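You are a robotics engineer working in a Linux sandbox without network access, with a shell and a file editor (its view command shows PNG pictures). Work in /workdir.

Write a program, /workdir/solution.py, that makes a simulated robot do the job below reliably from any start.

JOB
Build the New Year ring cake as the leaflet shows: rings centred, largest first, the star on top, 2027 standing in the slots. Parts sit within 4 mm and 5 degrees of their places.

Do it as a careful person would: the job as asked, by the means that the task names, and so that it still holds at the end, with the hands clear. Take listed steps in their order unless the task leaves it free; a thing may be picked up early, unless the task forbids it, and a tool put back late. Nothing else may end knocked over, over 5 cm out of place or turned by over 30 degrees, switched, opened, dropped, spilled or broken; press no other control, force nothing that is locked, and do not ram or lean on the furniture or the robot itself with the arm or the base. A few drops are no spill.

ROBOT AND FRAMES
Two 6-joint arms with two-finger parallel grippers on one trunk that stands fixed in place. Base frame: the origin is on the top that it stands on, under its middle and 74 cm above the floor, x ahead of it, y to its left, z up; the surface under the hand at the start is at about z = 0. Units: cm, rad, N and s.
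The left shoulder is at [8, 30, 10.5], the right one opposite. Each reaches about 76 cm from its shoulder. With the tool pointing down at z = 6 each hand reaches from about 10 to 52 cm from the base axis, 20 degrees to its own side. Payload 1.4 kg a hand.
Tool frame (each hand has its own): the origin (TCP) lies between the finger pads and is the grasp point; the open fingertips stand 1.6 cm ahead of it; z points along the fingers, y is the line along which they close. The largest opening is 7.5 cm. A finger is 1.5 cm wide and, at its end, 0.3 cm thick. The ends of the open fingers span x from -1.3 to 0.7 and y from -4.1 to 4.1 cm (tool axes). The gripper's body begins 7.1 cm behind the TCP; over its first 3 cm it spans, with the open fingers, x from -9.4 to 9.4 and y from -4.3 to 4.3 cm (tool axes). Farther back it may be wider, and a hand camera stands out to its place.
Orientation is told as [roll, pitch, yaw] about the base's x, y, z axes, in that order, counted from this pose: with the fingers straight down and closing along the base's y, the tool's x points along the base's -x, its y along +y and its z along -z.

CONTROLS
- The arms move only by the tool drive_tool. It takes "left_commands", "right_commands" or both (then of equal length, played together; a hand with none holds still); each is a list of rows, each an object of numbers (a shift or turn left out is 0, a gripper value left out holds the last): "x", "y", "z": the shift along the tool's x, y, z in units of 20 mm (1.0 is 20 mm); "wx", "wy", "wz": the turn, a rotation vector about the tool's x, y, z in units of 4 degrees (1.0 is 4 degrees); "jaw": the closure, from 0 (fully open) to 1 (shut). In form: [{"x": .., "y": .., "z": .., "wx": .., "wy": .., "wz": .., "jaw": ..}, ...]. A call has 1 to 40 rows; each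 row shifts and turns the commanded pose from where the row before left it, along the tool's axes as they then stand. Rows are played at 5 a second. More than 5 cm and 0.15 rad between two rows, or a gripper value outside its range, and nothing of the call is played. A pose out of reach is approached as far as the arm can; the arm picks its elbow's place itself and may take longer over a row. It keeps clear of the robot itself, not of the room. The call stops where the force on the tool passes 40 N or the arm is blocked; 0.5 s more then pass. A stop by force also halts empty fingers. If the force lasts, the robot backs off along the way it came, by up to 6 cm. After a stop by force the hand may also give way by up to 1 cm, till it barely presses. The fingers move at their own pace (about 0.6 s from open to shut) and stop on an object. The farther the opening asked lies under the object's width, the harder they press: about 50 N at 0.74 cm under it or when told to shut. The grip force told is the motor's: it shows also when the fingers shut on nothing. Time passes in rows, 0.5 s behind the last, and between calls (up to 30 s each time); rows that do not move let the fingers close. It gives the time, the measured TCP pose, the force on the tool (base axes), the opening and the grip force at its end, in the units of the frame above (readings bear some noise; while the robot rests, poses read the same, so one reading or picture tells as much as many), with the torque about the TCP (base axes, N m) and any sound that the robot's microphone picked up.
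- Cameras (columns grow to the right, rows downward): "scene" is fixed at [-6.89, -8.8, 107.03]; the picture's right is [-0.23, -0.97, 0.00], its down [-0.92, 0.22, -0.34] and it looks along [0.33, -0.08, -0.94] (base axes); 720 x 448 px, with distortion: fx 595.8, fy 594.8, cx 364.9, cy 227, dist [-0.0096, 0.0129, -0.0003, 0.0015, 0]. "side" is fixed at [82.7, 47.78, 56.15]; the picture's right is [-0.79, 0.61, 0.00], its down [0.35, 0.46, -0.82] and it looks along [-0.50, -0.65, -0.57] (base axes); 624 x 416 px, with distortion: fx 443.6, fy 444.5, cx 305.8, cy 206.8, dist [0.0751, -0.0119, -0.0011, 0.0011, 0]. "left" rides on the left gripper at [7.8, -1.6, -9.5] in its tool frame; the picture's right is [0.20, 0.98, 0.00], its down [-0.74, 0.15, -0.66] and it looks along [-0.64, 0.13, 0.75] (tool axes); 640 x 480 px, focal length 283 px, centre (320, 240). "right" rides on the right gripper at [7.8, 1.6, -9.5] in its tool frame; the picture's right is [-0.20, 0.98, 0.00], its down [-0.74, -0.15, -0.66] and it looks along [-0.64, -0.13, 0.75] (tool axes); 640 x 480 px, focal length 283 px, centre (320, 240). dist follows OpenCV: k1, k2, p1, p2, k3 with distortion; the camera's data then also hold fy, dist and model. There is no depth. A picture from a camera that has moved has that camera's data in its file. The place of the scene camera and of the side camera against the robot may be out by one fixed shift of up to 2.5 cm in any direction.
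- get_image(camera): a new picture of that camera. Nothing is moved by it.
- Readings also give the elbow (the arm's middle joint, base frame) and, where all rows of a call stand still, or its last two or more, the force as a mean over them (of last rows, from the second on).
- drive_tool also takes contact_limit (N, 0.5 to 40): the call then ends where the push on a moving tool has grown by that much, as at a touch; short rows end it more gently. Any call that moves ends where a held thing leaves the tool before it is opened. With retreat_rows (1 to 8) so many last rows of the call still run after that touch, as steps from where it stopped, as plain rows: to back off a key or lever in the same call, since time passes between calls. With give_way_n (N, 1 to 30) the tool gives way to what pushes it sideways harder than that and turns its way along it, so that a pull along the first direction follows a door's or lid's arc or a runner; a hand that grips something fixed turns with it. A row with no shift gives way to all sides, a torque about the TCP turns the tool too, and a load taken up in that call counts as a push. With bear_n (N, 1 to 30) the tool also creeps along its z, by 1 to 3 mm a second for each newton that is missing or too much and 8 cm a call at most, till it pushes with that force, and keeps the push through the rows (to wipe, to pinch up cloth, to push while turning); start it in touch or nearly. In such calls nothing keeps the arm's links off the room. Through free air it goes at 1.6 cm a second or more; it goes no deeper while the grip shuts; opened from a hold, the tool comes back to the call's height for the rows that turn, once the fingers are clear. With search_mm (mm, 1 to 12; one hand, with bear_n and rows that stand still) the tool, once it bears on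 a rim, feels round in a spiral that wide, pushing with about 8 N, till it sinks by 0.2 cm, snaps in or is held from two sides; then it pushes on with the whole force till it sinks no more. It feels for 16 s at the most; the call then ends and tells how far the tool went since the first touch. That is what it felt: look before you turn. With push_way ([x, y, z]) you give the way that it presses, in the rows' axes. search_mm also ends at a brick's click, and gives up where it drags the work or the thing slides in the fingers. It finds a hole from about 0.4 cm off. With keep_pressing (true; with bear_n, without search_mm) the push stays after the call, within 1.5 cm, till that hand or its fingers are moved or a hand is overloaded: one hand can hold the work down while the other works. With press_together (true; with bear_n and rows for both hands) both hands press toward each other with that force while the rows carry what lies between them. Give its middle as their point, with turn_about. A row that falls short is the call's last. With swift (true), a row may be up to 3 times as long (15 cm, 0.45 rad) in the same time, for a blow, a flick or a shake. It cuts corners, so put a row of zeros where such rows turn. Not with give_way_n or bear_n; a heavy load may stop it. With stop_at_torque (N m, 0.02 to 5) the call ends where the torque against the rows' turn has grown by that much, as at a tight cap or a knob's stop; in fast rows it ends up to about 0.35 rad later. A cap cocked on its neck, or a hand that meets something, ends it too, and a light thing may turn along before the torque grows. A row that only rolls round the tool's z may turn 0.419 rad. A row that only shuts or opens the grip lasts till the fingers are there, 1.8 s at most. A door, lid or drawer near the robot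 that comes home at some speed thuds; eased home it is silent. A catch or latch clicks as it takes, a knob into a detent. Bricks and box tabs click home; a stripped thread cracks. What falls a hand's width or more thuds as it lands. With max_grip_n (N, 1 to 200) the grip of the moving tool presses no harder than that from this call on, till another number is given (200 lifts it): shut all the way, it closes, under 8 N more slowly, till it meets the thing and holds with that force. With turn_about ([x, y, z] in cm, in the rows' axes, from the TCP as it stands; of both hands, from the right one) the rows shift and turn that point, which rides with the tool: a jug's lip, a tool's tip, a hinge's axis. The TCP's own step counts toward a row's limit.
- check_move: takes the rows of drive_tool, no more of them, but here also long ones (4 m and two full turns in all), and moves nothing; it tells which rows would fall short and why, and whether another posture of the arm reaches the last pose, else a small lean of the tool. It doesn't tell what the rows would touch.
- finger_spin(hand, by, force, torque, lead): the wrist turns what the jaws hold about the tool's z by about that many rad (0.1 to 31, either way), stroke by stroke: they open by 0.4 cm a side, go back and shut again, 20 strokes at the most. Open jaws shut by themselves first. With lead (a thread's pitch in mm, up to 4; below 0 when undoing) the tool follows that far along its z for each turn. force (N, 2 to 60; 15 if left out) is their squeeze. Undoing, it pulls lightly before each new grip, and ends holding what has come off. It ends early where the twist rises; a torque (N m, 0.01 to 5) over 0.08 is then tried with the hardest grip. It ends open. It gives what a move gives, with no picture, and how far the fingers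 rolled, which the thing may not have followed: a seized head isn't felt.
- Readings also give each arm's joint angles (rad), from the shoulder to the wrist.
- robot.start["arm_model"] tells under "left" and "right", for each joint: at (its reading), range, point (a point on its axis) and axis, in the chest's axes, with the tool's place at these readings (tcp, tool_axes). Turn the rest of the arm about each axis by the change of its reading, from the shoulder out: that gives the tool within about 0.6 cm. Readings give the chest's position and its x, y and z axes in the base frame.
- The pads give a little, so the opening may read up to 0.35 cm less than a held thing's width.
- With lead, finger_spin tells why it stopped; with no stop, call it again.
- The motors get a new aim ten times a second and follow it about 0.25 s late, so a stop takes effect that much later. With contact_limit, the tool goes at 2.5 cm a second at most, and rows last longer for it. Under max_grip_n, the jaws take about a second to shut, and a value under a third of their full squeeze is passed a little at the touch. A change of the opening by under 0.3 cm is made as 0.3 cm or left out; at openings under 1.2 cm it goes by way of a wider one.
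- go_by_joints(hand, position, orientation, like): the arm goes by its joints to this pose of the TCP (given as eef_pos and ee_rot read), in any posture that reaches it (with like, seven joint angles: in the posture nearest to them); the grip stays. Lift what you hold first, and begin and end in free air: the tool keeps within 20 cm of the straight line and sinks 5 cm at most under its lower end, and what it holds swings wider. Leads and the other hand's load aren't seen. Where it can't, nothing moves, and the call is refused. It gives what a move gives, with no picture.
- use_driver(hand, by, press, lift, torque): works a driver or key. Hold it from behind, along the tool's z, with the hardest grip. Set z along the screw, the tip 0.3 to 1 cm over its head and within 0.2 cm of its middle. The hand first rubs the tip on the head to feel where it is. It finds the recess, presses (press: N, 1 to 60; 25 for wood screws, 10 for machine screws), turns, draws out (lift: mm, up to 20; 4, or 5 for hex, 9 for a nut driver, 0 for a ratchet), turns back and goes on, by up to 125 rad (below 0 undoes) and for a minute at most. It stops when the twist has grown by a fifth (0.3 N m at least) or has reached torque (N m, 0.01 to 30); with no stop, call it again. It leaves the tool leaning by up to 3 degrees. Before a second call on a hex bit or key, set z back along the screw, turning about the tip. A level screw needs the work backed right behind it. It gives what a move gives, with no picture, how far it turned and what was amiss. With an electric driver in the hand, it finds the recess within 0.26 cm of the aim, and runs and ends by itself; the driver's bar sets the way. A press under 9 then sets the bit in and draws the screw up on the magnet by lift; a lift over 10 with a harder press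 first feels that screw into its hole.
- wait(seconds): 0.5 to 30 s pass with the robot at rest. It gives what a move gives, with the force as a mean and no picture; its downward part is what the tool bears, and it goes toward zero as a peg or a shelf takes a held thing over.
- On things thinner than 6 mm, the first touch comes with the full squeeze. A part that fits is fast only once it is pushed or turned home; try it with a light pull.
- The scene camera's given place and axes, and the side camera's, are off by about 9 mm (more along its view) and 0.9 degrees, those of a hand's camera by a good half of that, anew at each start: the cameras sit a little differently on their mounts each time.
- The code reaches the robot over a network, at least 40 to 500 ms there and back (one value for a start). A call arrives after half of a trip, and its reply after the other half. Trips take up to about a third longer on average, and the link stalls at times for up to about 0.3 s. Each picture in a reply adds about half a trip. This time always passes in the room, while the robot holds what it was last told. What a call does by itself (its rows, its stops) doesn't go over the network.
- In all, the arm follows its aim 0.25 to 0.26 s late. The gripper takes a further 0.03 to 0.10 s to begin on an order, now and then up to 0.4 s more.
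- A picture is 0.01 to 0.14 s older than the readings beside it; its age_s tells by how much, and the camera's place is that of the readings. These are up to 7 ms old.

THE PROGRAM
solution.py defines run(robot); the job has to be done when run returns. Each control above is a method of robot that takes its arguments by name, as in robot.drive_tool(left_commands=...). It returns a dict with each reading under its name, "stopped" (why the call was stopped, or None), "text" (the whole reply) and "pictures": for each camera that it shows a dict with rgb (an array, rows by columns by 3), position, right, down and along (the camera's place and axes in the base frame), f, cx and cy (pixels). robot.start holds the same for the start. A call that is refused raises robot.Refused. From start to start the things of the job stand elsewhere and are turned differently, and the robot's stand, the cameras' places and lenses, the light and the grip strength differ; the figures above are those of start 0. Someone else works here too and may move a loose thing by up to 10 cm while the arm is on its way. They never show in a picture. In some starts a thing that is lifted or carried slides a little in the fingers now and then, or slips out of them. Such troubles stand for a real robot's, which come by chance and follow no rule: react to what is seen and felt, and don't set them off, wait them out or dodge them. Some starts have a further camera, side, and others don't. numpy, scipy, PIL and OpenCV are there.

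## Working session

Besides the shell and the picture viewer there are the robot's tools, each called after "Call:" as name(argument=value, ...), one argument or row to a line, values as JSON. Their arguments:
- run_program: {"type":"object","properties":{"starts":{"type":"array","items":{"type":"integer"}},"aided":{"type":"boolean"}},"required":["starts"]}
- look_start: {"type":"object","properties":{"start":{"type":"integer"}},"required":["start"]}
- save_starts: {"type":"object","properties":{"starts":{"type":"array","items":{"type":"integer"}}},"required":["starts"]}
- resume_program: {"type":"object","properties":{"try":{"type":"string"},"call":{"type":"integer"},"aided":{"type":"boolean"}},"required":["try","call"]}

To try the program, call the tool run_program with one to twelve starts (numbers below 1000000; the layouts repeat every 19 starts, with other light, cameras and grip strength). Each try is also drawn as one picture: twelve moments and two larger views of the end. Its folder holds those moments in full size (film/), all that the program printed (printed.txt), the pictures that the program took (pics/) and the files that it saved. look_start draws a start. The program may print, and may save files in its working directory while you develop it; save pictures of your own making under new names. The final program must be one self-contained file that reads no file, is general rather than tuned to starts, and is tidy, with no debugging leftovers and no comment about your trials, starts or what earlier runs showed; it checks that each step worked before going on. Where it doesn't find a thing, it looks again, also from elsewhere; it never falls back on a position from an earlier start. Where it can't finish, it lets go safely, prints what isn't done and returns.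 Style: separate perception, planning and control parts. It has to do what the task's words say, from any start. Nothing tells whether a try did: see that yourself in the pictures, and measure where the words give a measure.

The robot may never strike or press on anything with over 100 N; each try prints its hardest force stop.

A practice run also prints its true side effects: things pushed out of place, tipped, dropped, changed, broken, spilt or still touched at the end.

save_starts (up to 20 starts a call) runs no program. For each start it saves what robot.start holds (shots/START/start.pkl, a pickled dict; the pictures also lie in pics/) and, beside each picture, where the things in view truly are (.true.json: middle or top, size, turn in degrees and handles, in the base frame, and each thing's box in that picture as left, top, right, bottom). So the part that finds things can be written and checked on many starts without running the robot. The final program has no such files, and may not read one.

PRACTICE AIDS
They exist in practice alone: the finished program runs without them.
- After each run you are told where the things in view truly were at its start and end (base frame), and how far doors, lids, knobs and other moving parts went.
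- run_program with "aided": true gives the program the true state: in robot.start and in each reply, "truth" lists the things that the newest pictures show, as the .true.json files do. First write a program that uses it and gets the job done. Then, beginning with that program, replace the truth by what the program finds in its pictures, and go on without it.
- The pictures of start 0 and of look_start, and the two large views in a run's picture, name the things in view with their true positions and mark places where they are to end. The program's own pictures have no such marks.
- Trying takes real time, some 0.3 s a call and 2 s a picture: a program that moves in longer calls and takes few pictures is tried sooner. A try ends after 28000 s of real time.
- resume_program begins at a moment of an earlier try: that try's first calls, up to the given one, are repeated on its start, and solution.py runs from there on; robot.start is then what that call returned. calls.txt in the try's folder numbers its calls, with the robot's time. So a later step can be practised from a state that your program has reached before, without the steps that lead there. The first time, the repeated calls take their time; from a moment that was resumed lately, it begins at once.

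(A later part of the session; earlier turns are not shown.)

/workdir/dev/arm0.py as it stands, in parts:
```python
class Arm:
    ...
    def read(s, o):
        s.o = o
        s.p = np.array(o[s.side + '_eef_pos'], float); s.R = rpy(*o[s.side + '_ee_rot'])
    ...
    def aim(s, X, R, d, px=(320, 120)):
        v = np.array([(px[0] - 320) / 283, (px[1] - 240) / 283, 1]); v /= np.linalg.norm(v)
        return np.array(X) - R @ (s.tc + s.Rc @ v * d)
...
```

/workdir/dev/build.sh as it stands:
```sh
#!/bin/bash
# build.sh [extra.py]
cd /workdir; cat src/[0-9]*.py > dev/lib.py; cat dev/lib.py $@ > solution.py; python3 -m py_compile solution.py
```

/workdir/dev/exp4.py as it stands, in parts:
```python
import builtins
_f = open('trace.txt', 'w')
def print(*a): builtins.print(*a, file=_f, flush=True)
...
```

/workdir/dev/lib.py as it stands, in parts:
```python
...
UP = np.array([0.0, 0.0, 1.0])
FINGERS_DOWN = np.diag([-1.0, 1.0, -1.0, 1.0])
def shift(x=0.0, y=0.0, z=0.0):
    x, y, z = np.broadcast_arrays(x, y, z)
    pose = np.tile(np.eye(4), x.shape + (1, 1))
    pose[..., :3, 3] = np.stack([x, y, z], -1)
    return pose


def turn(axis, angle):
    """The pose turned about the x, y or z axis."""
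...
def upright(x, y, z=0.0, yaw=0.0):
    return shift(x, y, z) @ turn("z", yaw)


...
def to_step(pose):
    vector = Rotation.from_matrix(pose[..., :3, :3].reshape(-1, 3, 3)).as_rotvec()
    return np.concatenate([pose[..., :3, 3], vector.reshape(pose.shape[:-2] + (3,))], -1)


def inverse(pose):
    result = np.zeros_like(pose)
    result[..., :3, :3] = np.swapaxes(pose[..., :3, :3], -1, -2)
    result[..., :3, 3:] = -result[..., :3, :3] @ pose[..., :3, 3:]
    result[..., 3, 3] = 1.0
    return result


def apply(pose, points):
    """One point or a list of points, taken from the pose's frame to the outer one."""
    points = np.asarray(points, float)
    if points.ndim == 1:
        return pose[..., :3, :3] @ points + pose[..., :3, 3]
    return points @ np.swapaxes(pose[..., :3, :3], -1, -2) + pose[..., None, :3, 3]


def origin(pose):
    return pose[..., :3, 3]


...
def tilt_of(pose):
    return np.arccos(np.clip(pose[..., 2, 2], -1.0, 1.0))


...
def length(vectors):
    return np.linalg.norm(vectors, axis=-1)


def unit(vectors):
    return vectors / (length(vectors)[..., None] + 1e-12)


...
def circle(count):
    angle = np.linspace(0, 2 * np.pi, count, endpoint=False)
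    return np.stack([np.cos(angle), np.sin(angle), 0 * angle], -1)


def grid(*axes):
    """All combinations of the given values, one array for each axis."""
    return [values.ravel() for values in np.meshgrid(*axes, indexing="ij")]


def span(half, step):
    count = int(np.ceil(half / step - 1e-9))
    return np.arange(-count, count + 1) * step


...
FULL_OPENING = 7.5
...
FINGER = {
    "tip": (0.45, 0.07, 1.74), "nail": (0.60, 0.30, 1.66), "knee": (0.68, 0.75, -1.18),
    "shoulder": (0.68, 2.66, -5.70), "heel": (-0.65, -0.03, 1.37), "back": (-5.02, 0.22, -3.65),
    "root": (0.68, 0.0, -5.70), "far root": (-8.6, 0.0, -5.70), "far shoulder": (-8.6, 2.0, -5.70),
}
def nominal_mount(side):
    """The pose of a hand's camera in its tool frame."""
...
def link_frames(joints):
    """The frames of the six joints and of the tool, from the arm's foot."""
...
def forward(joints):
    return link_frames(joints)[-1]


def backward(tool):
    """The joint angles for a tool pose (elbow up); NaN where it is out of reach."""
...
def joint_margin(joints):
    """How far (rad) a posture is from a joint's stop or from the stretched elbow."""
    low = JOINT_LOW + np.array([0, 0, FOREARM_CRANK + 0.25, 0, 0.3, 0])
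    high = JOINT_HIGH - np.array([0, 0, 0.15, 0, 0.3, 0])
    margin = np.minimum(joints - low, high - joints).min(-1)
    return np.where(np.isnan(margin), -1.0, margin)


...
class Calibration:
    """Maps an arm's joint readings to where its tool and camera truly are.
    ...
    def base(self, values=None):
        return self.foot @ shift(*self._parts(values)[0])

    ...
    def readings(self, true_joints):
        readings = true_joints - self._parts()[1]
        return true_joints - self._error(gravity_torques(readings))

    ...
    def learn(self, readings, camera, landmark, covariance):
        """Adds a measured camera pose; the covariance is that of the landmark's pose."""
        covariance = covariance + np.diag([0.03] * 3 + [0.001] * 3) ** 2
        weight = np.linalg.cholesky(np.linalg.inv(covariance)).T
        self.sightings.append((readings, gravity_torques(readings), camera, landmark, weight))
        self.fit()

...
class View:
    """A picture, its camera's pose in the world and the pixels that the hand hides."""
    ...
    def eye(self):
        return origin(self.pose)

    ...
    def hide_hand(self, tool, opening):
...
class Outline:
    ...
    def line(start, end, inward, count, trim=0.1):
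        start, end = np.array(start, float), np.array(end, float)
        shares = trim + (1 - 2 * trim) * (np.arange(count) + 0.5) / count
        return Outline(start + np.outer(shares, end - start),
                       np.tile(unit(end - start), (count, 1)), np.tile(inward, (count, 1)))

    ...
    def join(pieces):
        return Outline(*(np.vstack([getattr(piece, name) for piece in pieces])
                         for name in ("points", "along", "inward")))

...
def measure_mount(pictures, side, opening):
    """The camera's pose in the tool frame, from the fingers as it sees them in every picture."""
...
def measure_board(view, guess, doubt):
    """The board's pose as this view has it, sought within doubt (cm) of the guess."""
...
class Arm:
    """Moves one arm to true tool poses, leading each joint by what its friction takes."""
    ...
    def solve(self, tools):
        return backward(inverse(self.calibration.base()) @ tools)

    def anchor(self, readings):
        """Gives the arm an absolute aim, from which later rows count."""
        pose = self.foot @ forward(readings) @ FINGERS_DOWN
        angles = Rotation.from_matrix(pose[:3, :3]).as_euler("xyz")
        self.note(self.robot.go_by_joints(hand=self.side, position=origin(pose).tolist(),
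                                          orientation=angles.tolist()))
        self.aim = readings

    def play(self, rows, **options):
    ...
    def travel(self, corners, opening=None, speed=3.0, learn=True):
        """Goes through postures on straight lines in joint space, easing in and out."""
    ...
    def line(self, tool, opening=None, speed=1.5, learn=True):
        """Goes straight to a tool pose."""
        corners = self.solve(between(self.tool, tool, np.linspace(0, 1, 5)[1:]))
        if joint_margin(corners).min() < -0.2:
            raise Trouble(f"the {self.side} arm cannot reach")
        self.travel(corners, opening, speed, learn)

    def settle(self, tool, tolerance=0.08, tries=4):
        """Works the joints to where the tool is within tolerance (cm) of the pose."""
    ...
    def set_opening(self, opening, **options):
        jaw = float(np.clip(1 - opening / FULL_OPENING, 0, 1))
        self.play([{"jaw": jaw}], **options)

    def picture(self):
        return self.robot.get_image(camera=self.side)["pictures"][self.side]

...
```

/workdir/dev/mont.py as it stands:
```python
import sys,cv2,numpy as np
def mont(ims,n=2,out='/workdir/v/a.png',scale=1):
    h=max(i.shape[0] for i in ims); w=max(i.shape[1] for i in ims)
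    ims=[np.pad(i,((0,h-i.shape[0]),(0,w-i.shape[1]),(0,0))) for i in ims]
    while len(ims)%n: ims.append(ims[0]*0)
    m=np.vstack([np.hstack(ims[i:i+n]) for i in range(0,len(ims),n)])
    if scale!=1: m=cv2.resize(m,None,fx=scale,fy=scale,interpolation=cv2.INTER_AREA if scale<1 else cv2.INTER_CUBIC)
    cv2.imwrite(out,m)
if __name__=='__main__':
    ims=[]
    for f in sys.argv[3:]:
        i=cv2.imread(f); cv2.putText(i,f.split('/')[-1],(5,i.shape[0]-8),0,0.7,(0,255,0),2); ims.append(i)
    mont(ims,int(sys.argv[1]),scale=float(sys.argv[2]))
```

```bash
cd /workdir/src && cat > 30_parts.py <<'EOF'
# ======================================================================================
# Models: the cake
# ======================================================================================

BOARD_HALF = (12.5, 11.0)
BOARD_TOP = 1.0
DISC_RADIUS = 8.7
DISC_AHEAD = 2.5
SLOT_AHEAD = -10.25
SLOT_SIDEWAYS = (7.35, 2.45, -2.45, -7.35)
TRAY_TOP = 0.4
RACK_FLOOR = 0.8
RING_RADII = [8.0 - 0.6 * level for level in range(10)]
RING_WALL = 1.6
RING_HEIGHT = 1.4
PEG_LENGTH = 1.0
PINCH = (0.1, 0.0, 1.3)


def pinching(y, z, yaw, pitch):
    """Tool poses that put the pads' ends at (0, y, z), closing level, leaning by pitch."""
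    return upright(0, y, z, yaw) @ turn("y", pitch) @ FINGERS_DOWN @ shift(*-np.array(PINCH))


class Part:
    """A part of the cake. Its frame lies under its middle, with z up and x from its front."""

    name = ""
    symmetries = np.eye(4)[None]

    def __init__(self):
        self.pose = None
        self.placed = False


class Ring(Part):
    symmetries = turn("z", np.linspace(-np.pi, np.pi, 24, endpoint=False))

    def __init__(self, level):
        super().__init__()
        self.level = level
        self.radius = RING_RADII[level]
        self.name = f"the {2 * self.radius:.1f} cm ring"
        self.by_wall = 2 * self.radius < FULL_OPENING - 1.5
        self.by_wall = not self.by_wall
        self.width = RING_WALL if self.by_wall else 2 * self.radius
        self.opening = 3.0 if self.by_wall else FULL_OPENING
        self.spheres = np.c_[circle(12) * (self.radius - 0.8) + 0.7 * UP, np.full(12, 0.8)]

    def goal(self, board):
        return board @ shift(DISC_AHEAD, 0, BOARD_TOP + self.level * RING_HEIGHT)

    def grasps(self):
        wall = self.radius - RING_WALL / 2
        side, pitch = grid((-wall, wall) if self.by_wall else (0.0,), np.arange(-0.7, 0.15, 0.1))
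        return pinching(side, 0.8, 0, pitch)

    def columns(self):
        x, y, z = origin(self.pose)
        return [(x, y, self.radius, z + RING_HEIGHT + self.radius * np.sin(tilt_of(self.pose)))]


class Star(Part):
    name = "the star"
    symmetries = turn("z", np.array([0.0, np.pi]))
    width = 3.4
    opening = 6.0
    spheres = np.array([(0, 0, 0.9, 0.9), (0, 0, 1.7, 1.5), (0, 0, 4.6, 2.3)])

    def goal(self, board):
        return board @ shift(DISC_AHEAD, 0, BOARD_TOP + len(RING_RADII) * RING_HEIGHT - PEG_LENGTH)

    def grasps(self):
        return pinching(0, 1.4, *grid((0.0,), np.arange(-0.7, 0.15, 0.1)))

    def columns(self):
        return [(x, y, radius, z + radius) for (x, y, z), radius
                in zip(apply(self.pose, self.spheres[:, :3]), self.spheres[:, 3])]


class Figure(Part):
    width = 0.8
    opening = 3.0
    spheres = np.array([(0, y, z, 0.7) for y in (-1.1, 1.1) for z in (0.7, 3.0, 5.2)])

    def __init__(self, digit, slot):
        super().__init__()
        self.digit = digit
        self.slot = slot
        self.name = f"the figure {digit} for slot {slot + 1}"

    def goal(self, board):
        return board @ shift(SLOT_AHEAD, SLOT_SIDEWAYS[self.slot], BOARD_TOP)

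    def grasps(self):
        return pinching(0, 4.6, *grid((-np.pi / 2, np.pi / 2), np.arange(-0.4, 0.35, 0.1)))

    columns = Star.columns


EOF
cat > 60_plan.py <<'EOF'
# ======================================================================================
# Planning
# ======================================================================================

LIFT = 2.5
STAND_BACK = 5.0
CLUTTER_TOP = 2.0


def hand_spheres(side, opening):
    """Spheres (x, y, z, radius) in the tool frame that enclose the hand but for its tips."""
    half = opening / 2
    finger = [(0.0, half + 0.3, -1.0, 0.7), (-2.3, half, -1.2, 0.5), (-4.7, half, -3.8, 0.5),
              (0.0, half + 1.0, -3.5, 0.9), (0.0, half + 1.8, -5.8, 1.0)]
    fingers = [(x, sign * y, z, radius) for x, y, z, radius in finger for sign in (-1, 1)]
    body = [(x, y, -7.2, 1.7) for x in (-7.8, -4.4, -1.0) for y in (-3.3, 0.0, 3.3)]
    camera = [(*apply(nominal_mount(side), (0, 0, -1.2)), 3.0), (3.5, 0.0, -10.5, 2.8)]
    return np.array(fingers + body + camera + [(-4.4, 0, -12.0, 4.0), (-4.4, 0, -17.0, 4.5)])


@dataclass
class Surroundings:
    """What the hand keeps clear of: upright columns (x, y, radius, top) on a known patch."""

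    columns: np.ndarray
    patch: np.ndarray

    def clearance(self, centres, radii):
        x, y, radius, top = self.columns.T
        aside = np.hypot(centres[..., :1] - x, centres[..., 1:2] - y) - radius
        above = centres[..., 2:] - top
        apart = np.where((aside > 0) & (above > 0), np.hypot(aside, above), np.maximum(aside, above))
        return (np.minimum(apart.min(-1), centres[..., 2] - CLUTTER_TOP) - radii).min(-1)

    def overhang(self, centres, radii):
        """How far low parts of the hand stand out over ground where tall things may be."""
        beyond = (centres[..., :2] @ self.patch[:, :2].T + self.patch[:, 2]).max(-1)
        return (beyond + radii - 0.2 * centres[..., 2]).max(-1)


def room_for(arm, joints, around, opening, load=None):
    """The clearance of the arm in these postures, and its overhang."""
    frames = [arm.calibration.base() @ frame for frame in link_frames(np.nan_to_num(joints))]
    spheres = hand_spheres(arm.side, opening)
    if load is not None:
        spheres = np.vstack([spheres, load])
    forearm = np.stack([origin(frames[3]), (origin(frames[2]) + origin(frames[3])) / 2], -2)
    centres = np.concatenate([apply(frames[6], spheres[:, :3]), forearm], -2)
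    radii = np.r_[spheres[:, 3], 5.0, 4.0]
    return around.clearance(centres, radii), around.overhang(centres, radii)


def posture_cost(arm, tools, around, opening):
    """How awkward it is for the arm to hold these tool poses; infinite where it cannot."""
    joints = arm.solve(tools)
    margin = joint_margin(joints)
    cost = np.full(margin.shape, np.inf)
    usable = margin > 0.06
    joints, margin = joints[usable], margin[usable]
    clearance, overhang = room_for(arm, joints, around, opening)
    cost[usable] = (4 * np.maximum(0.25 - margin, 0) + 0.15 * joints[:, 5] ** 2
                    + 0.5 * (joints[:, 4] - np.pi / 2) ** 2
                    + np.maximum(2.0 - np.maximum(clearance, -1), 0) ** 2 / 2
                    + np.where(clearance < -0.5, np.inf, 0) + np.maximum(overhang - 1.0, 0) / 2)
    return cost


def lifted(tools, height=LIFT):
    return shift(z=height) @ tools


def standing_back(tools):
    return lifted(tools) @ shift(z=-STAND_BACK)


def handling_cost(arm, part, pose, grasps, around):
    """For each grasp, the best tool pose on the part at this pose, and its cost."""
    tools = pose @ part.symmetries @ grasps[:, None]
    cost = np.max([posture_cost(arm, stage, around, part.opening)
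                   for stage in (tools, lifted(tools), standing_back(tools))], 0)
    best = cost.argmin(1)
    return tools[np.arange(len(grasps)), best], cost.min(1)


@dataclass
class Transfer:
    """How an arm takes a part and sets it down: the tool's pose at both ends."""

    arm: "Arm"
    take: np.ndarray
    put: np.ndarray
    cost: float


def plan_transfer(arm, part, goal, around):
    grasps = part.grasps()
    takes, take_cost = handling_cost(arm, part, part.pose, grasps, around)
    puts, put_cost = handling_cost(arm, part, goal, grasps, around)
    cost = take_cost + put_cost + 3 * tilt_of(grasps @ FINGERS_DOWN) ** 2
    best = cost.argmin()
    return Transfer(arm, takes[best], puts[best], cost[best])


def raised(arm, joints, height):
    """A posture with the tool at this height, leaning out and drawn in only as needed."""
    tool = forward(joints)
    if tool[2, 3] >= height:
        return joints
    lean, inward = grid(np.arange(0, 0.9, 0.1), np.arange(-6.0, 22.0, 2.0))
    plane = upright(tool[0, 3], tool[1, 3], tool[2, 3], joints[0])
    postures = backward(plane @ shift(-inward, 0, height - tool[2, 3]) @ turn("y", -lean)
                        @ inverse(plane) @ tool)
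    cost = np.where(joint_margin(postures) > 0.06, 20 * lean + np.abs(inward), np.inf)
    return postures[cost.argmin()] if np.isfinite(cost.min()) else joints


def plan_route(arm, goal, around, opening, load=None):
    """The corners of the shortest joint-space route that keeps well clear of everything."""
    start = arm.joints
    routes = [[goal]]
    for height in range(8, 37, 4):
        first, second = raised(arm, start, height), raised(arm, goal, height)
        routes += [[first, goal], [second, goal], [first, second, goal]]

    def cost(route):
        joints = np.vstack([np.linspace(a, b, 20) for a, b in zip([start] + route, route)])
        way = np.r_[0, np.cumsum(length(np.diff(origin(forward(joints)), axis=0)))]
        clearance, overhang = room_for(arm, joints, around, opening, load)
        wanted = np.minimum(clearance[0] + 0.3 * way, clearance[-1] + 0.3 * (way[-1] - way))
        allowed = max(overhang[0], overhang[-1], 1.0)
        return (way[-1] + 60 * max((np.minimum(wanted, 3.5) - clearance).max(), 0)
                + 10 * max(overhang.max() - allowed, 0))

    return min(routes, key=cost)


def aiming(arm, target, distance, yaw, pitch, roll=0.0, pixel=(0.0, -100.0)):
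    """Tool poses whose camera has the target at this distance and offset from its centre."""
    tools = turn("z", yaw) @ turn("y", pitch) @ turn("x", roll) @ FINGERS_DOWN
    mount = arm.calibration.mount()
    ray = mount[:3, :3] @ unit(np.array([*pixel, 283.0]))
    offset = origin(mount) + np.multiply.outer(distance, ray)
    tools[..., :3, 3] = target - (tools[..., :3, :3] @ offset[..., None])[..., 0]
    return tools


def plan_calibration(arm, board, around, count=9):
    """Postures, as unlike as may be, that all have the board in view from a safe height."""
    tools = aiming(arm, origin(board), *grid((23.0, 28.0, 34.0, 40.0), span(2.4, 0.4),
                                             (-0.7, -0.45, -0.2, 0.05), (-0.3, 0.0, 0.3)))
    joints = arm.solve(tools)
    joints = joints[(joint_margin(joints) > 0.1) & (np.abs(joints[:, 5]) < 1.7)]
    clearance, overhang = room_for(arm, joints, around, FULL_OPENING)
    joints = joints[(clearance > 5.0) & (overhang < 0.0)]
    scaled = joints * (1.0, 1.5, 1.5, 1.5, 1.5, 0.7)
    chosen = [length(scaled - np.median(scaled, 0)).argmin()]
    while len(chosen) < count:
        chosen.append(length(scaled[:, None] - scaled[chosen]).min(1).argmax())
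    return sorted(joints[chosen], key=lambda posture: posture[5])


EOF
cat > /workdir/dev/t_common.py <<'EOF'
import pickle, builtins
np.set_printoptions(precision=2, suppress=True, linewidth=170)
_f = open('trace.txt', 'w')
def tr(*a): builtins.print(*a, file=_f, flush=True)
LOG = []; FRIC = []; LAST = {}
_note = Arm.note
def note(self, reply):
    _note(self, reply); LAST.update(reply)
Arm.note = note
_follow = Arm.follow
def follow(self, path, opening=None):
    q0, a0 = self.readings, self.aim
    r = _follow(self, path, opening)
    FRIC.append(dict(side=self.side, q0=q0, a0=a0, want=self.calibration.readings(np.asarray(path)), aim=self.aim, q=self.readings, t=LAST['time']))
    return r
Arm.follow = follow
def truth_parts(tt):
    parts = [Ring(i) for i in range(10)] + [Star()] + [Figure(d, i) for i, d in enumerate('2027')]
    twos = [t for t in tt if 'two' in t['name']]
    for p in parts:
        if isinstance(p, Ring): t = [t for t in tt if 'ring' in t['name'] and abs(t['size'][0] - 2 * p.radius) < .3][0]
        elif isinstance(p, Star): t = [t for t in tt if 'star' in t['name']][0]
        elif p.digit == '2': t = twos.pop(0)
        else: t = [t for t in tt if {'0': 'zero', '7': 'seven'}[p.digit] in t['name']][0]
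        p.pose = upright(*t['centre'][:2], t['foot_top_z'][0], np.radians(t['yaw'] + 90)); p.t = t; p.i = tt.index(t)
    B = [t for t in tt if 'board' in t['name']][0]
    return upright(*B['centre'][:2], 0, np.radians(B['yaw'] + 90)), parts
def surround(board, parts, skip=None):
    cols = [c for p in parts if p is not skip for c in p.columns()] + [(0, 0, 5, 200), (6, 30, 5.5, 14), (6, -30, 5.5, 14)]
    pts = np.vstack([(circle(12) * r)[:, :2] + (x, y) for x, y, r, _ in cols] + [apply(board, [(12.5, 11, 0), (12.5, -11, 0)])[:, :2], [(-15, 65), (-15, -65), (30, 45), (30, -45)]])
    return Surroundings(np.array(cols), ConvexHull(pts).equations)
def snap(arm, tag, **kw):
    pic = arm.picture()
    LOG.append(dict(tag=tag, side=arm.side, pic=pic, q=arm.readings, cam=arm.calibration.camera(arm.readings), tool=arm.tool, opening=arm.opening, truth=LAST.get('truth'), **kw))
    return pic
def park(arm):
    s = 1 if arm.side == 'left' else -1
    up = raised(arm, arm.joints, 24)
    arm.travel([up, np.array([s * 1.75, -0.2, 1.7, 1.3, np.pi / 2, 0])], speed=4.0)
def calibrate(arm, board, around):
    shots = []
    for q in plan_calibration(arm, board, around):
        arm.travel(plan_route(arm, q, around, 7.5), speed=4.0)
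        shots.append((arm.readings, snap(arm, 'cal')))
    M, sh = measure_mount([p for _, p in shots], arm.side, arm.opening)
    c = arm.calibration = Calibration(arm.foot, M); F = []
    for q, p in shots:
        v = View(p, c.camera(q)); v.hide_hand(c.tool(q), 7.5)
        f = measure_board(v, board, 3 if c.sightings else 7); F.append(round(float(f.share), 2))
        if f.share > .55 and f.count > 70: c.learn(q, board @ inverse(f.pose) @ v.pose, board, f.covariance)
    tr('cal', sh, origin(M), F, c.values[:2], np.degrees(c.values[2:8]))
EOF
cat > /workdir/dev/t1.py <<'EOF'
def run(robot):
    try: main(robot)
    finally: pickle.dump(dict(log=LOG, fric=FRIC, start=robot.start, cal={a.side: (a.calibration.seen_mount, a.calibration.values) for a in ARMS}), open('log.pkl', 'wb'))
ARMS = []
def main(robot):
    L, R = Arm(robot, 'left'), Arm(robot, 'right'); ARMS.extend([L, R])
    board, parts = truth_parts(robot.wait(seconds=0.5)['truth'])
    for a in (L, R):
        a.anchor(raised(a, a.joints, 16)); tr('anchor', 1000 * (a.aim - a.readings)); park(a)
    snap(R, 'park'); LOG[-1]['pic'] = robot.get_image(camera='scene')['pictures']['scene']
    a = R
    around = surround(board, parts)
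    calibrate(a, board, around)
    for pitch in (0, -.4):
        T = board @ shift(8, -8, 0) @ pinching(0, 2.2, .3, pitch)
        a.travel(plan_route(a, a.solve(lifted(T)), around, 3), opening=1.6); a.line(T); a.settle(T)
        for k in range(1, 9):
            G = lifted(T, -.2 * k); a.follow([a.solve(G)]) if k < 0 else None
            want = a.calibration.readings(a.solve(G))
            if k == 1: base = a.aim.copy() - a.calibration.readings(a.solve(T))
            P = forward([a.aim, want + base]); m = to_step(inverse(P[0]) @ P[1]) / np.repeat([2.0, np.radians(4)], 3)
            a.aim = want + base; a.play([dict(zip(("x", "y", "z", "wx", "wy", "wz"), m.tolist()))])
            tr('touch', pitch, k, 'tip z', apply(a.tool, FINGER['tip'])[2].round(2), 'cmd', apply(G, FINGER['tip'])[2].round(2), LAST['right_ft_force'])
        a.line(lifted(T), learn=False)
    for p in parts[:3]:
        around = surround(board, parts, p)
        t = plan_transfer(a, p, p.goal(board), around)
        tr(p.name, 'cost', round(t.cost, 2), 'pitch', tilt_of(t.take @ FINGERS_DOWN).round(2), a.solve(t.take), a.solve(t.put))
        def st(tag, T=None):
            tt = LAST['truth'][p.i]
            tr('  ', tag, LAST['time'], tt['centre'], tt['tilt'], tt['foot_top_z'], 'w', a.opening, LAST['right_grip_force'], '' if T is None else 10 * (origin(a.tool) - origin(T)))
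        a.travel(plan_route(a, a.solve(standing_back(t.take)), surround(board, parts), p.opening), opening=p.opening); st('back', standing_back(t.take)); snap(a, 'look', part=p.i)
        a.line(lifted(t.take, 1.6)); st('near', lifted(t.take, 1.6)); a.settle(lifted(t.take, 1.6)); st('settled', lifted(t.take, 1.6)); snap(a, 'near', part=p.i)
        a.line(t.take); st('down', t.take)
        a.set_opening(0, max_grip_n=5); st('shut'); snap(a, 'shut', part=p.i)
        held = inverse(a.tool) @ p.pose
        a.line(lifted(t.take, 4)); st('lift', lifted(t.take, 4)); snap(a, 'lift', part=p.i)
        load = np.c_[apply(held, p.spheres[:, :3]), p.spheres[:, 3]]
        a.travel(plan_route(a, a.solve(lifted(t.put)), around, p.width, load)); st('over', lifted(t.put)); snap(a, 'over', part=p.i)
        a.line(lifted(t.put, .8)); a.settle(lifted(t.put, .8)); st('low', lifted(t.put, .8))
        a.line(lifted(t.put, -.1), learn=False); st('put', t.put); snap(a, 'put', part=p.i)
        a.set_opening(p.opening); st('open')
        a.line(lifted(t.put)); a.line(standing_back(t.put)); st('away'); snap(a, 'done', part=p.i)
        p.pose = p.goal(board); tr('   goal', origin(p.pose))
EOF
cd /workdir; dev/build.sh dev/t_common.py dev/t1.py; cd dev; cat > b2.py <<'EOF'
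from lib import *
exec(open('t_common.py').read())
import time,json,glob
def truth(s):
    T={}
    for f in glob.glob(f'../shots/{s}/pics/*.true.json'):
        for t in json.load(open(f))['things']: T[(t['name'],tuple(t['centre']),tuple(t['size']))]=t
    return list(T.values())
class Rb: pass
if __name__=='__main__':
  for s in range(19):
    r=Rb();r.start=pickle.load(open(f'../shots/{s}/start.pkl','rb'))
    try: board,parts=truth_parts(truth(s))
    except Exception as e: print(s,'missing');continue
    A=[Arm(r,'right'),Arm(r,'left')];out=[];t0=time.time()
    ncal=[len(plan_calibration(a,board,surround(board,parts))) for a in A]
    for p in parts:
        ts=[plan_transfer(a,p,p.goal(board),surround(board,parts,p)) for a in A]
        t=min(ts,key=lambda t:t.cost)
        out.append('%s%.1f/%d'%(t.arm.side[0],t.cost,round(10*tilt_of(t.take@FINGERS_DOWN))))
        p.pose=p.goal(board)
    print(s,'%.0fs'%(time.time()-t0),' '.join(out))
EOF
python3 b2.py
```

```text
0 1s r1.0/1 r0.8/1 r0.9/2 r0.9/2 r1.1/3 r5.9/7 r1.2/3 r8.5/4 r1.4/4 r2.3/6 r1.4/5 l0.6/4 rinf/4 r1.4/1 r1.0/1
1 1s r1.0/1 r0.9/1 r0.9/2 r0.9/2 r1.1/2 r2.3/6 r1.2/3 r9.2/4 r1.4/4 r3.7/6 rinf/7 r0.5/2 rinf/4 r1.3/1 r0.9/1
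2 1s l0.9/1 r1.1/3 l0.9/2 r1.1/3 r1.4/4 l4.4/3 l1.5/4 r8.2/5 l1.6/4 r1.9/5 l4.5/5 l0.3/2 l0.2/2 r0.2/2 r0.4/3
3 1s r1.0/1 r0.9/1 r0.9/2 r0.9/2 r1.1/3 r5.9/7 r1.2/3 r8.8/4 r1.4/4 r3.9/6 r1.4/5 l0.8/4 r1.6/1 rinf/4 r1.1/1
4 1s r1.0/1 r1.2/3 r0.9/2 r0.9/2 r1.1/3 r5.8/7 r1.2/3 r9.7/5 r1.4/4 r4.3/6 r1.4/5 r0.4/2 rinf/4 r1.2/1 r0.9/1
5 1s r1.0/1 r0.9/1 r0.9/2 r0.9/2 r1.1/3 r5.8/7 r1.2/3 r9.0/4 r1.4/4 r2.6/6 r1.3/5 l0.7/4 r1.6/2 r1.4/1 r1.0/1
6 1s r0.9/0 r1.2/3 r0.8/1 r0.9/2 r0.9/2 r2.4/4 r1.1/3 r9.7/5 r1.4/4 r6.3/6 rinf/7 r1.2/1 rinf/4 rinf/4 r1.4/0
7 1s r1.0/1 r1.4/4 r0.9/2 r0.9/2 r1.1/3 r5.8/7 r1.3/3 r9.6/5 r1.4/4 r4.1/6 r1.4/5 l0.7/4 r1.6/1 rinf/4 r1.1/1
8 1s r0.9/1 r0.9/2 r0.9/2 r0.9/2 r1.1/3 r2.3/6 r1.3/3 r8.6/4 r1.4/4 r2.1/5 rinf/7 r0.6/2 rinf/4 r1.3/1 r1.0/1
9 1s r1.0/1 r1.1/3 r0.9/2 r1.0/2 r1.1/3 r5.7/7 r1.3/3 r9.3/5 r1.5/4 r4.6/6 r1.4/5 r0.5/2 rinf/4 r1.2/1 r0.8/1
10 1s r0.9/0 r1.0/2 r0.8/1 r0.9/2 r0.9/2 r2.1/5 r1.1/3 r9.7/4 r1.4/4 r5.8/6 rinf/7 r1.0/2 rinf/4 rinf/4 r1.3/1
11 1s l1.0/1 r1.1/3 l0.9/2 r1.4/4 r1.4/4 l4.7/3 l1.4/4 r5.4/5 l1.6/4 l1.8/5 rinf/7 l0.4/2 r0.5/3 r0.4/3 r0.4/3
12 1s r1.0/1 r1.0/2 r0.9/2 r0.9/2 r1.0/2 r6.0/7 r1.2/3 r9.5/4 r1.5/4 r4.7/6 r1.4/5 l0.6/4 rinf/4 r1.4/1 r0.9/1
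13 1s r1.0/1 r1.2/3 r0.9/2 r0.9/2 r1.1/3 r5.4/7 r1.2/3 r9.7/5 r1.4/4 r5.4/6 r1.4/5 r0.6/2 rinf/4 r1.4/1 r0.9/1
14 1s r0.9/0 r1.0/1 r0.8/1 r0.9/2 r0.9/2 r2.9/5 r1.1/3 r9.6/4 r1.4/4 r5.0/6 r2.3/4 rinf/4 rinf/4 rinf/4 r1.6/0
15 1s r0.9/0 r0.8/1 r0.8/1 r0.9/2 r0.9/2 r2.3/4 r1.1/3 r8.6/3 r1.4/4 r2.6/5 rinf/7 rinf/4 rinf/4 rinf/4 r1.5/0
16 1s r1.0/1 r1.0/2 r0.9/2 r0.9/2 r1.1/3 r5.4/7 r1.2/3 r8.8/4 r1.4/4 r3.8/6 r1.6/4 r0.6/2 r1.4/1 r1.2/1 r1.0/1
17 1s r0.9/1 r0.9/1 r0.9/2 r0.9/2 r1.1/3 r1.8/5 r1.2/3 r9.2/4 r1.4/4 r3.6/6 rinf/7 l0.6/4 r1.6/0 r1.3/1 r1.0/1
18 1s r1.0/1 r1.2/3 r0.9/2 r1.0/2 r1.1/3 r5.8/7 r1.4/3 r9.7/5 r1.5/4 r4.7/6 r1.4/5 r1.3/2 r1.4/1 r1.5/1 r1.3/1
```

Call:
run_program(
  starts=[16,5],
  aided=true,
)

```text
start 16: the program crashed; ended at 123 s after 88 calls; force stops 0; side effects: none; picture: runs/007_start16/film.png
truly, at the start (base frame, cm): slate cake board middle [41.5, -21.0, 1.0], turned -90.0 degrees; almond ring middle [28.0, 13.0, 1.1], turned -90.0 degrees; almond ring middle [49.7, -55.8, 1.1], turned -81.0 degrees; almond ring middle [44.4, 1.6, 1.1], turned -90.0 degrees; almond ring middle [34.4, -45.5, 1.1], turned -81.0 degrees; almond ring middle [31.3, -60.9, 1.1], turned -81.0 degrees; almond ring middle [47.3, 16.4, 1.1], turned -90.0 degrees; almond ring middle [28.0, 13.0, 1.1], turned -90.0 degrees; almond ring middle [49.7, -55.8, 1.1], turned -81.0 degrees; almond ring middle [44.4, 1.6, 1.1], turned -90.0 degrees; almond ring middle [34.4, -45.5, 1.1], turned -81.0 degrees; chocolate star topper middle [24.4, -2.0, 3.9], turned -90.0 degrees; chocolate figure two middle [25.0, -17.4, 3.7], turned -89.0 degrees; chocolate figure zero middle [25.3, -29.4, 3.7], turned -89.0 degrees; chocolate figure two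 middle [25.1, -23.4, 3.7], turned -89.0 degrees; chocolate figure seven middle [24.9, -11.4, 3.7], turned -89.0 degrees
truly, at the end (base frame, cm): slate cake board middle [41.5, -21.0, 1.0], turned -90.0 degrees; almond ring middle [44.7, -21.0, 1.9], turned -124.0 degrees; almond ring middle [44.5, -22.4, 3.3], turned -8.0 degrees; almond ring middle [44.4, 1.6, 1.1], turned -90.0 degrees; almond ring middle [34.4, -45.5, 1.1], turned -81.0 degrees; almond ring middle [31.3, -60.9, 1.1], turned -81.0 degrees; almond ring middle [47.3, 16.4, 1.1], turned -90.0 degrees; almond ring middle [28.9, 11.6, 1.1], turned -92.0 degrees; almond ring middle [49.1, -55.9, 1.1], turned -82.0 degrees; almond ring middle [44.4, 1.6, 1.1], turned -90.0 degrees; almond ring middle [34.4, -45.5, 1.1], turned -81.0 degrees; chocolate star topper middle [24.4, -2.0, 3.9], turned -90.0 degrees; chocolate figure two middle [25.0, -17.4, 3.7], turned -89.0 degrees; chocolate figure zero middle [25.3, -29.4, 3.7], turned -89.0 degrees; chocolate figure two middle [25.1, -23.4, 3.7], turned -89.0 degrees; chocolate figure seven middle [24.9, -11.4, 3.7], turned -89.0 degrees
Traceback (most recent call last):
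  File "solution.py", line 963, in run
    try: main(robot)
         ~~~~^^^^^^^
  File "solution.py", line 1000, in main
    a.travel(plan_route(a, a.solve(lifted(t.put)), around, p.width, load)); st('over', lifted(t.put)); snap(a, 'over', part=p.i)
    ~~~~~~~~^^^^^^^^^^^^^^^^^^^^^^^^^^^^^^^^^^^^^^^^^^^^^^^^^^^^^^^^^^^^^^
  File "solution.py", line 869, in travel
    last = self.follow(path, opening)
  File "solution.py", line 923, in follow
    r = _follow(self, path, opening)
  File "solution.py", line 853, in follow
    self.play(rows)
    ~~~~~~~~~^^^^^^
  File "solution.py", line 836, in play
    raise Trouble(f"the {self.side} arm was stopped: {reply['stopped']}")
<run_path>.Trouble: the right arm was stopped: stopped in row 22 (right hand): the held thing left the tool; the commanded pose is now the measured one

start 5: the program crashed; ended at 98 s after 68 calls; force stops 0; side effects: none; picture: runs/007_start5/film.png
truly, at the start (base frame, cm): slate cake board middle [41.5, -21.0, 1.0], turned -90.0 degrees; almond ring middle [29.1, 12.5, 1.1], turned -88.0 degrees; almond ring middle [41.9, -58.0, 1.1], turned -96.0 degrees; almond ring middle [45.8, 1.5, 1.1], turned -88.0 degrees; almond ring middle [29.8, -44.1, 1.1], turned -96.0 degrees; almond ring middle [22.8, -58.2, 1.1], turned -96.0 degrees; almond ring middle [48.3, 16.4, 1.1], turned -88.0 degrees; almond ring middle [29.1, 12.5, 1.1], turned -88.0 degrees; almond ring middle [41.9, -58.0, 1.1], turned -96.0 degrees; almond ring middle [45.8, 1.5, 1.1], turned -88.0 degrees; almond ring middle [29.8, -44.1, 1.1], turned -96.0 degrees; chocolate star topper middle [25.9, -2.6, 3.9], turned -88.0 degrees; chocolate figure two middle [21.8, -18.6, 3.7], turned -86.0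 degrees; chocolate figure zero middle [22.5, -30.6, 3.7], turned -86.0 degrees; chocolate figure two middle [22.1, -24.5, 3.7], turned -86.0 degrees; chocolate figure seven middle [21.4, -12.7, 3.7], turned -86.0 degrees
truly, at the end (base frame, cm): slate cake board middle [41.5, -21.0, 1.0], turned -90.0 degrees; almond ring middle [41.9, -6.6, 2.3], turned -93.0 degrees; almond ring middle [41.9, -58.0, 1.1], turned -96.0 degrees; almond ring middle [45.8, 1.4, 1.1], turned -87.0 degrees; almond ring middle [29.8, -44.1, 1.1], turned -96.0 degrees; almond ring middle [22.8, -58.2, 1.1], turned -96.0 degrees; almond ring middle [48.3, 16.4, 1.1], turned -88.0 degrees; almond ring middle [29.6, 12.0, 1.1], turned -91.0 degrees; almond ring middle [41.9, -58.0, 1.1], turned -96.0 degrees; almond ring middle [45.8, 1.5, 1.1], turned -88.0 degrees; almond ring middle [29.8, -44.1, 1.1], turned -96.0 degrees; chocolate star topper middle [25.9, -2.6, 3.9], turned -88.0 degrees; chocolate figure two middle [21.8, -18.6, 3.7], turned -86.0 degrees; chocolate figure zero middle [22.5, -30.6, 3.7], turned -86.0 degrees; chocolate figure two middle [22.1, -24.5, 3.7], turned -86.0 degrees; chocolate figure seven middle [21.4, -12.7, 3.7], turned -86.0 degrees
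Traceback (most recent call last):
  File "solution.py", line 963, in run
    try: main(robot)
         ~~~~^^^^^^^
  File "solution.py", line 1000, in main
    a.travel(plan_route(a, a.solve(lifted(t.put)), around, p.width, load)); st('over', lifted(t.put)); snap(a, 'over', part=p.i)
    ~~~~~~~~^^^^^^^^^^^^^^^^^^^^^^^^^^^^^^^^^^^^^^^^^^^^^^^^^^^^^^^^^^^^^^
  File "solution.py", line 869, in travel
    last = self.follow(path, opening)
  File "solution.py", line 923, in follow
    r = _follow(self, path, opening)
  File "solution.py", line 853, in follow
    self.play(rows)
    ~~~~~~~~~^^^^^^
  File "solution.py", line 836, in play
    raise Trouble(f"the {self.side} arm was stopped: {reply['stopped']}")
<run_path>.Trouble: the right arm was stopped: stopped in row 16 (right hand): the held thing left the tool; the commanded pose is now the measured one
```

```bash
cd /workdir; cat runs/007_start16/trace.txt; grep -v touch runs/007_start5/trace.txt; cd dev; cat > show.py <<'EOF'
import sys,pickle,cv2
from mont import mont
D=pickle.load(open(f'../runs/{sys.argv[1]}/log.pkl','rb'))
L=D['log']
if len(sys.argv)==2: print([(i,e['tag']) for i,e in enumerate(L)])
else:
    ims=[]
    for i in sys.argv[4:]:
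        e=L[int(i)];im=e['pic']['rgb'][:,:,::-1].copy();cv2.putText(im,f"{i} {e['tag']}",(5,470),0,.8,(0,255,0),2);ims.append(im)
    mont(ims,int(sys.argv[2]),scale=float(sys.argv[3]))
EOF
python3 show.py 007_start16 3 0.8 11 12 13 14 15 16
```

```text
anchor [ -0.94 -17.95  -6.17   8.13  -0.01   0.03]
anchor [  1.   -14.37 -11.19   9.58   1.99   0.02]
cal 0.9574468085106383 [ 8.07  2.12 -9.68] [0.81, 0.78, 0.88, 0.91, 0.9, 0.86, 1.0, 0.82, 0.99] [ 0.84 -0.06] [-0.18  0.18  0.47  1.45 -0.54 -1.77]
touch 0 1 tip z 1.71 cmd 1.56 [-5.0, -0.7, -0.2]
touch 0 2 tip z 1.69 cmd 1.36 [-3.1, -0.5, -0.9]
touch 0 3 tip z 1.61 cmd 1.16 [3.3, -0.3, 1.7]
touch 0 4 tip z 1.32 cmd 0.96 [9.2, 0.7, 2.4]
touch 0 5 tip z 1.16 cmd 0.76 [3.1, -0.1, 2.1]
touch 0 6 tip z 1.03 cmd 0.56 [1.6, 0.1, 1.9]
touch 0 7 tip z 0.93 cmd 0.36 [-2.2, -0.4, 2.3]
touch 0 8 tip z 0.93 cmd 0.16 [-2.2, -0.3, 1.7]
touch -0.4 1 tip z 1.49 cmd 1.46 [1.1, 0.7, 2.8]
touch -0.4 2 tip z 1.33 cmd 1.26 [0.4, -0.7, 2.3]
touch -0.4 3 tip z 1.14 cmd 1.06 [0.0, 0.1, 3.0]
touch -0.4 4 tip z 1.0 cmd 0.86 [-0.8, 0.9, 4.7]
touch -0.4 5 tip z 0.99 cmd 0.66 [-0.4, -0.2, 4.2]
touch -0.4 6 tip z 0.99 cmd 0.46 [3.3, 0.2, 4.8]
touch -0.4 7 tip z 0.97 cmd 0.26 [3.5, 0.3, 7.3]
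touch -0.4 8 tip z 0.95 cmd 0.06 [2.0, 0.2, 7.5]
the 16.0 cm ring cost 0.96 pitch 0.1 [0.95 0.8  1.09 1.16 1.61 0.43] [0.05 0.5  1.56 0.98 1.58 0.05]
   back 76.4 [28.0, 13.0, 1.1] 0 [0.4, 1.8] w 3.04 0.0 [-0.57  0.59  1.13]
   near 78.7 [28.0, 13.0, 1.1] 0 [0.4, 1.8] w 3.04 0.1 [ 0.05 -0.6   1.21]
   settled 79.6 [28.0, 13.0, 1.1] 0 [0.4, 1.8] w 3.04 0.1 [-0.41 -0.6   0.04]
   down 81.3 [28.0, 13.0, 1.1] 0 [0.4, 1.8] w 3.04 0.0 [-0.91 -1.22 -1.42]
   shut 83.1 [28.5, 13.2, 1.1] 0 [0.4, 1.8] w 1.28 22.7 
   lift 85.0 [28.7, 12.8, 3.0] 15 [-0.5, 6.6] w 1.28 4.1 [ 0.83 -2.14 -2.38]
   over 89.7 [44.9, -21.5, 3.1] 9 [0.6, 5.6] w 1.25 1.3 [ 2.08 -4.55 -1.91]
   low 93.4 [44.7, -21.1, 2.2] 3 [0.9, 3.5] w 1.12 3.4 [ 0.    0.16 -0.  ]
   put 94.8 [44.7, -21.0, 1.9] 0 [1.2, 2.6] w 1.12 3.7 [-0.18  0.16 -0.4 ]
   open 96.2 [44.7, -21.0, 1.9] 0 [1.2, 2.6] w 3.02 0.1 
   away 99.8 [44.7, -21.0, 1.9] 0 [1.2, 2.6] w 3.02 0.0 
   goal [ 44. -21.   1.]
the 14.8 cm ring cost 0.93 pitch 0.1 [-0.66  0.75  1.18  1.16  1.66  1.02] [0.05 0.42 1.62 1.01 1.6  0.31]
   back 104.8 [49.7, -55.8, 1.1] 0 [0.4, 1.8] w 3.02 0.0 [ 0.96 -1.8   0.53]
   near 106.8 [49.7, -55.8, 1.1] 0 [0.4, 1.8] w 3.02 0.1 [-0.15  0.77 -8.13]
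   settled 110.9 [49.7, -55.8, 1.1] 0 [0.4, 1.8] w 3.02 0.2 [-0.11 -0.16 -3.15]
   down 112.3 [49.7, -55.8, 1.1] 0 [0.4, 1.8] w 3.02 0.0 [-0.14 -0.75  0.11]
   shut 114.8 [49.8, -56.1, 1.1] 0 [0.4, 1.8] w 1.26 2.0 
   lift 116.7 [49.5, -56.1, 2.9] 17 [-0.1, 6.0] w 1.3 4.6 [ 0.27  2.05 -2.45]
anchor [  1.5  -15.11  -8.61  10.74  -0.93   0.46]
anchor [ -1.87 -12.57 -14.29  12.92   1.67  -1.84]
cal 0.9893617021276596 [ 8.16  1.01 -9.51] [0.94, 0.81, 0.89, 0.91, 0.96, 0.87, 1.0, 0.85, 0.94] [0.24 0.28] [-0.01  0.3   0.7   0.55  0.46 -3.19]
the 16.0 cm ring cost 0.99 pitch 0.1 [0.92 0.74 1.2  1.12 1.63 0.62] [0.04 0.52 1.52 0.99 1.57 0.04]
   back 81.4 [29.1, 12.5, 1.1] 0 [0.4, 1.8] w 3.02 0.0 [ 1.62 -1.68  2.84]
   near 83.8 [29.1, 12.5, 1.1] 0 [0.4, 1.8] w 3.02 0.0 [-0.69 -0.04 -3.26]
   settled 85.8 [29.1, 12.5, 1.1] 0 [0.4, 1.8] w 3.02 0.0 [ 0.23  0.28 -0.65]
   down 87.6 [29.1, 12.5, 1.1] 0 [0.4, 1.8] w 3.02 0.1 [ 0.2   0.94 -0.96]
   shut 90.1 [29.0, 12.5, 1.2] 1 [0.4, 2.0] w 1.32 3.4 
   lift 92.1 [28.8, 12.2, 3.0] 14 [0.0, 6.0] w 1.32 3.2 [ 0.81  0.19 -3.06]
```

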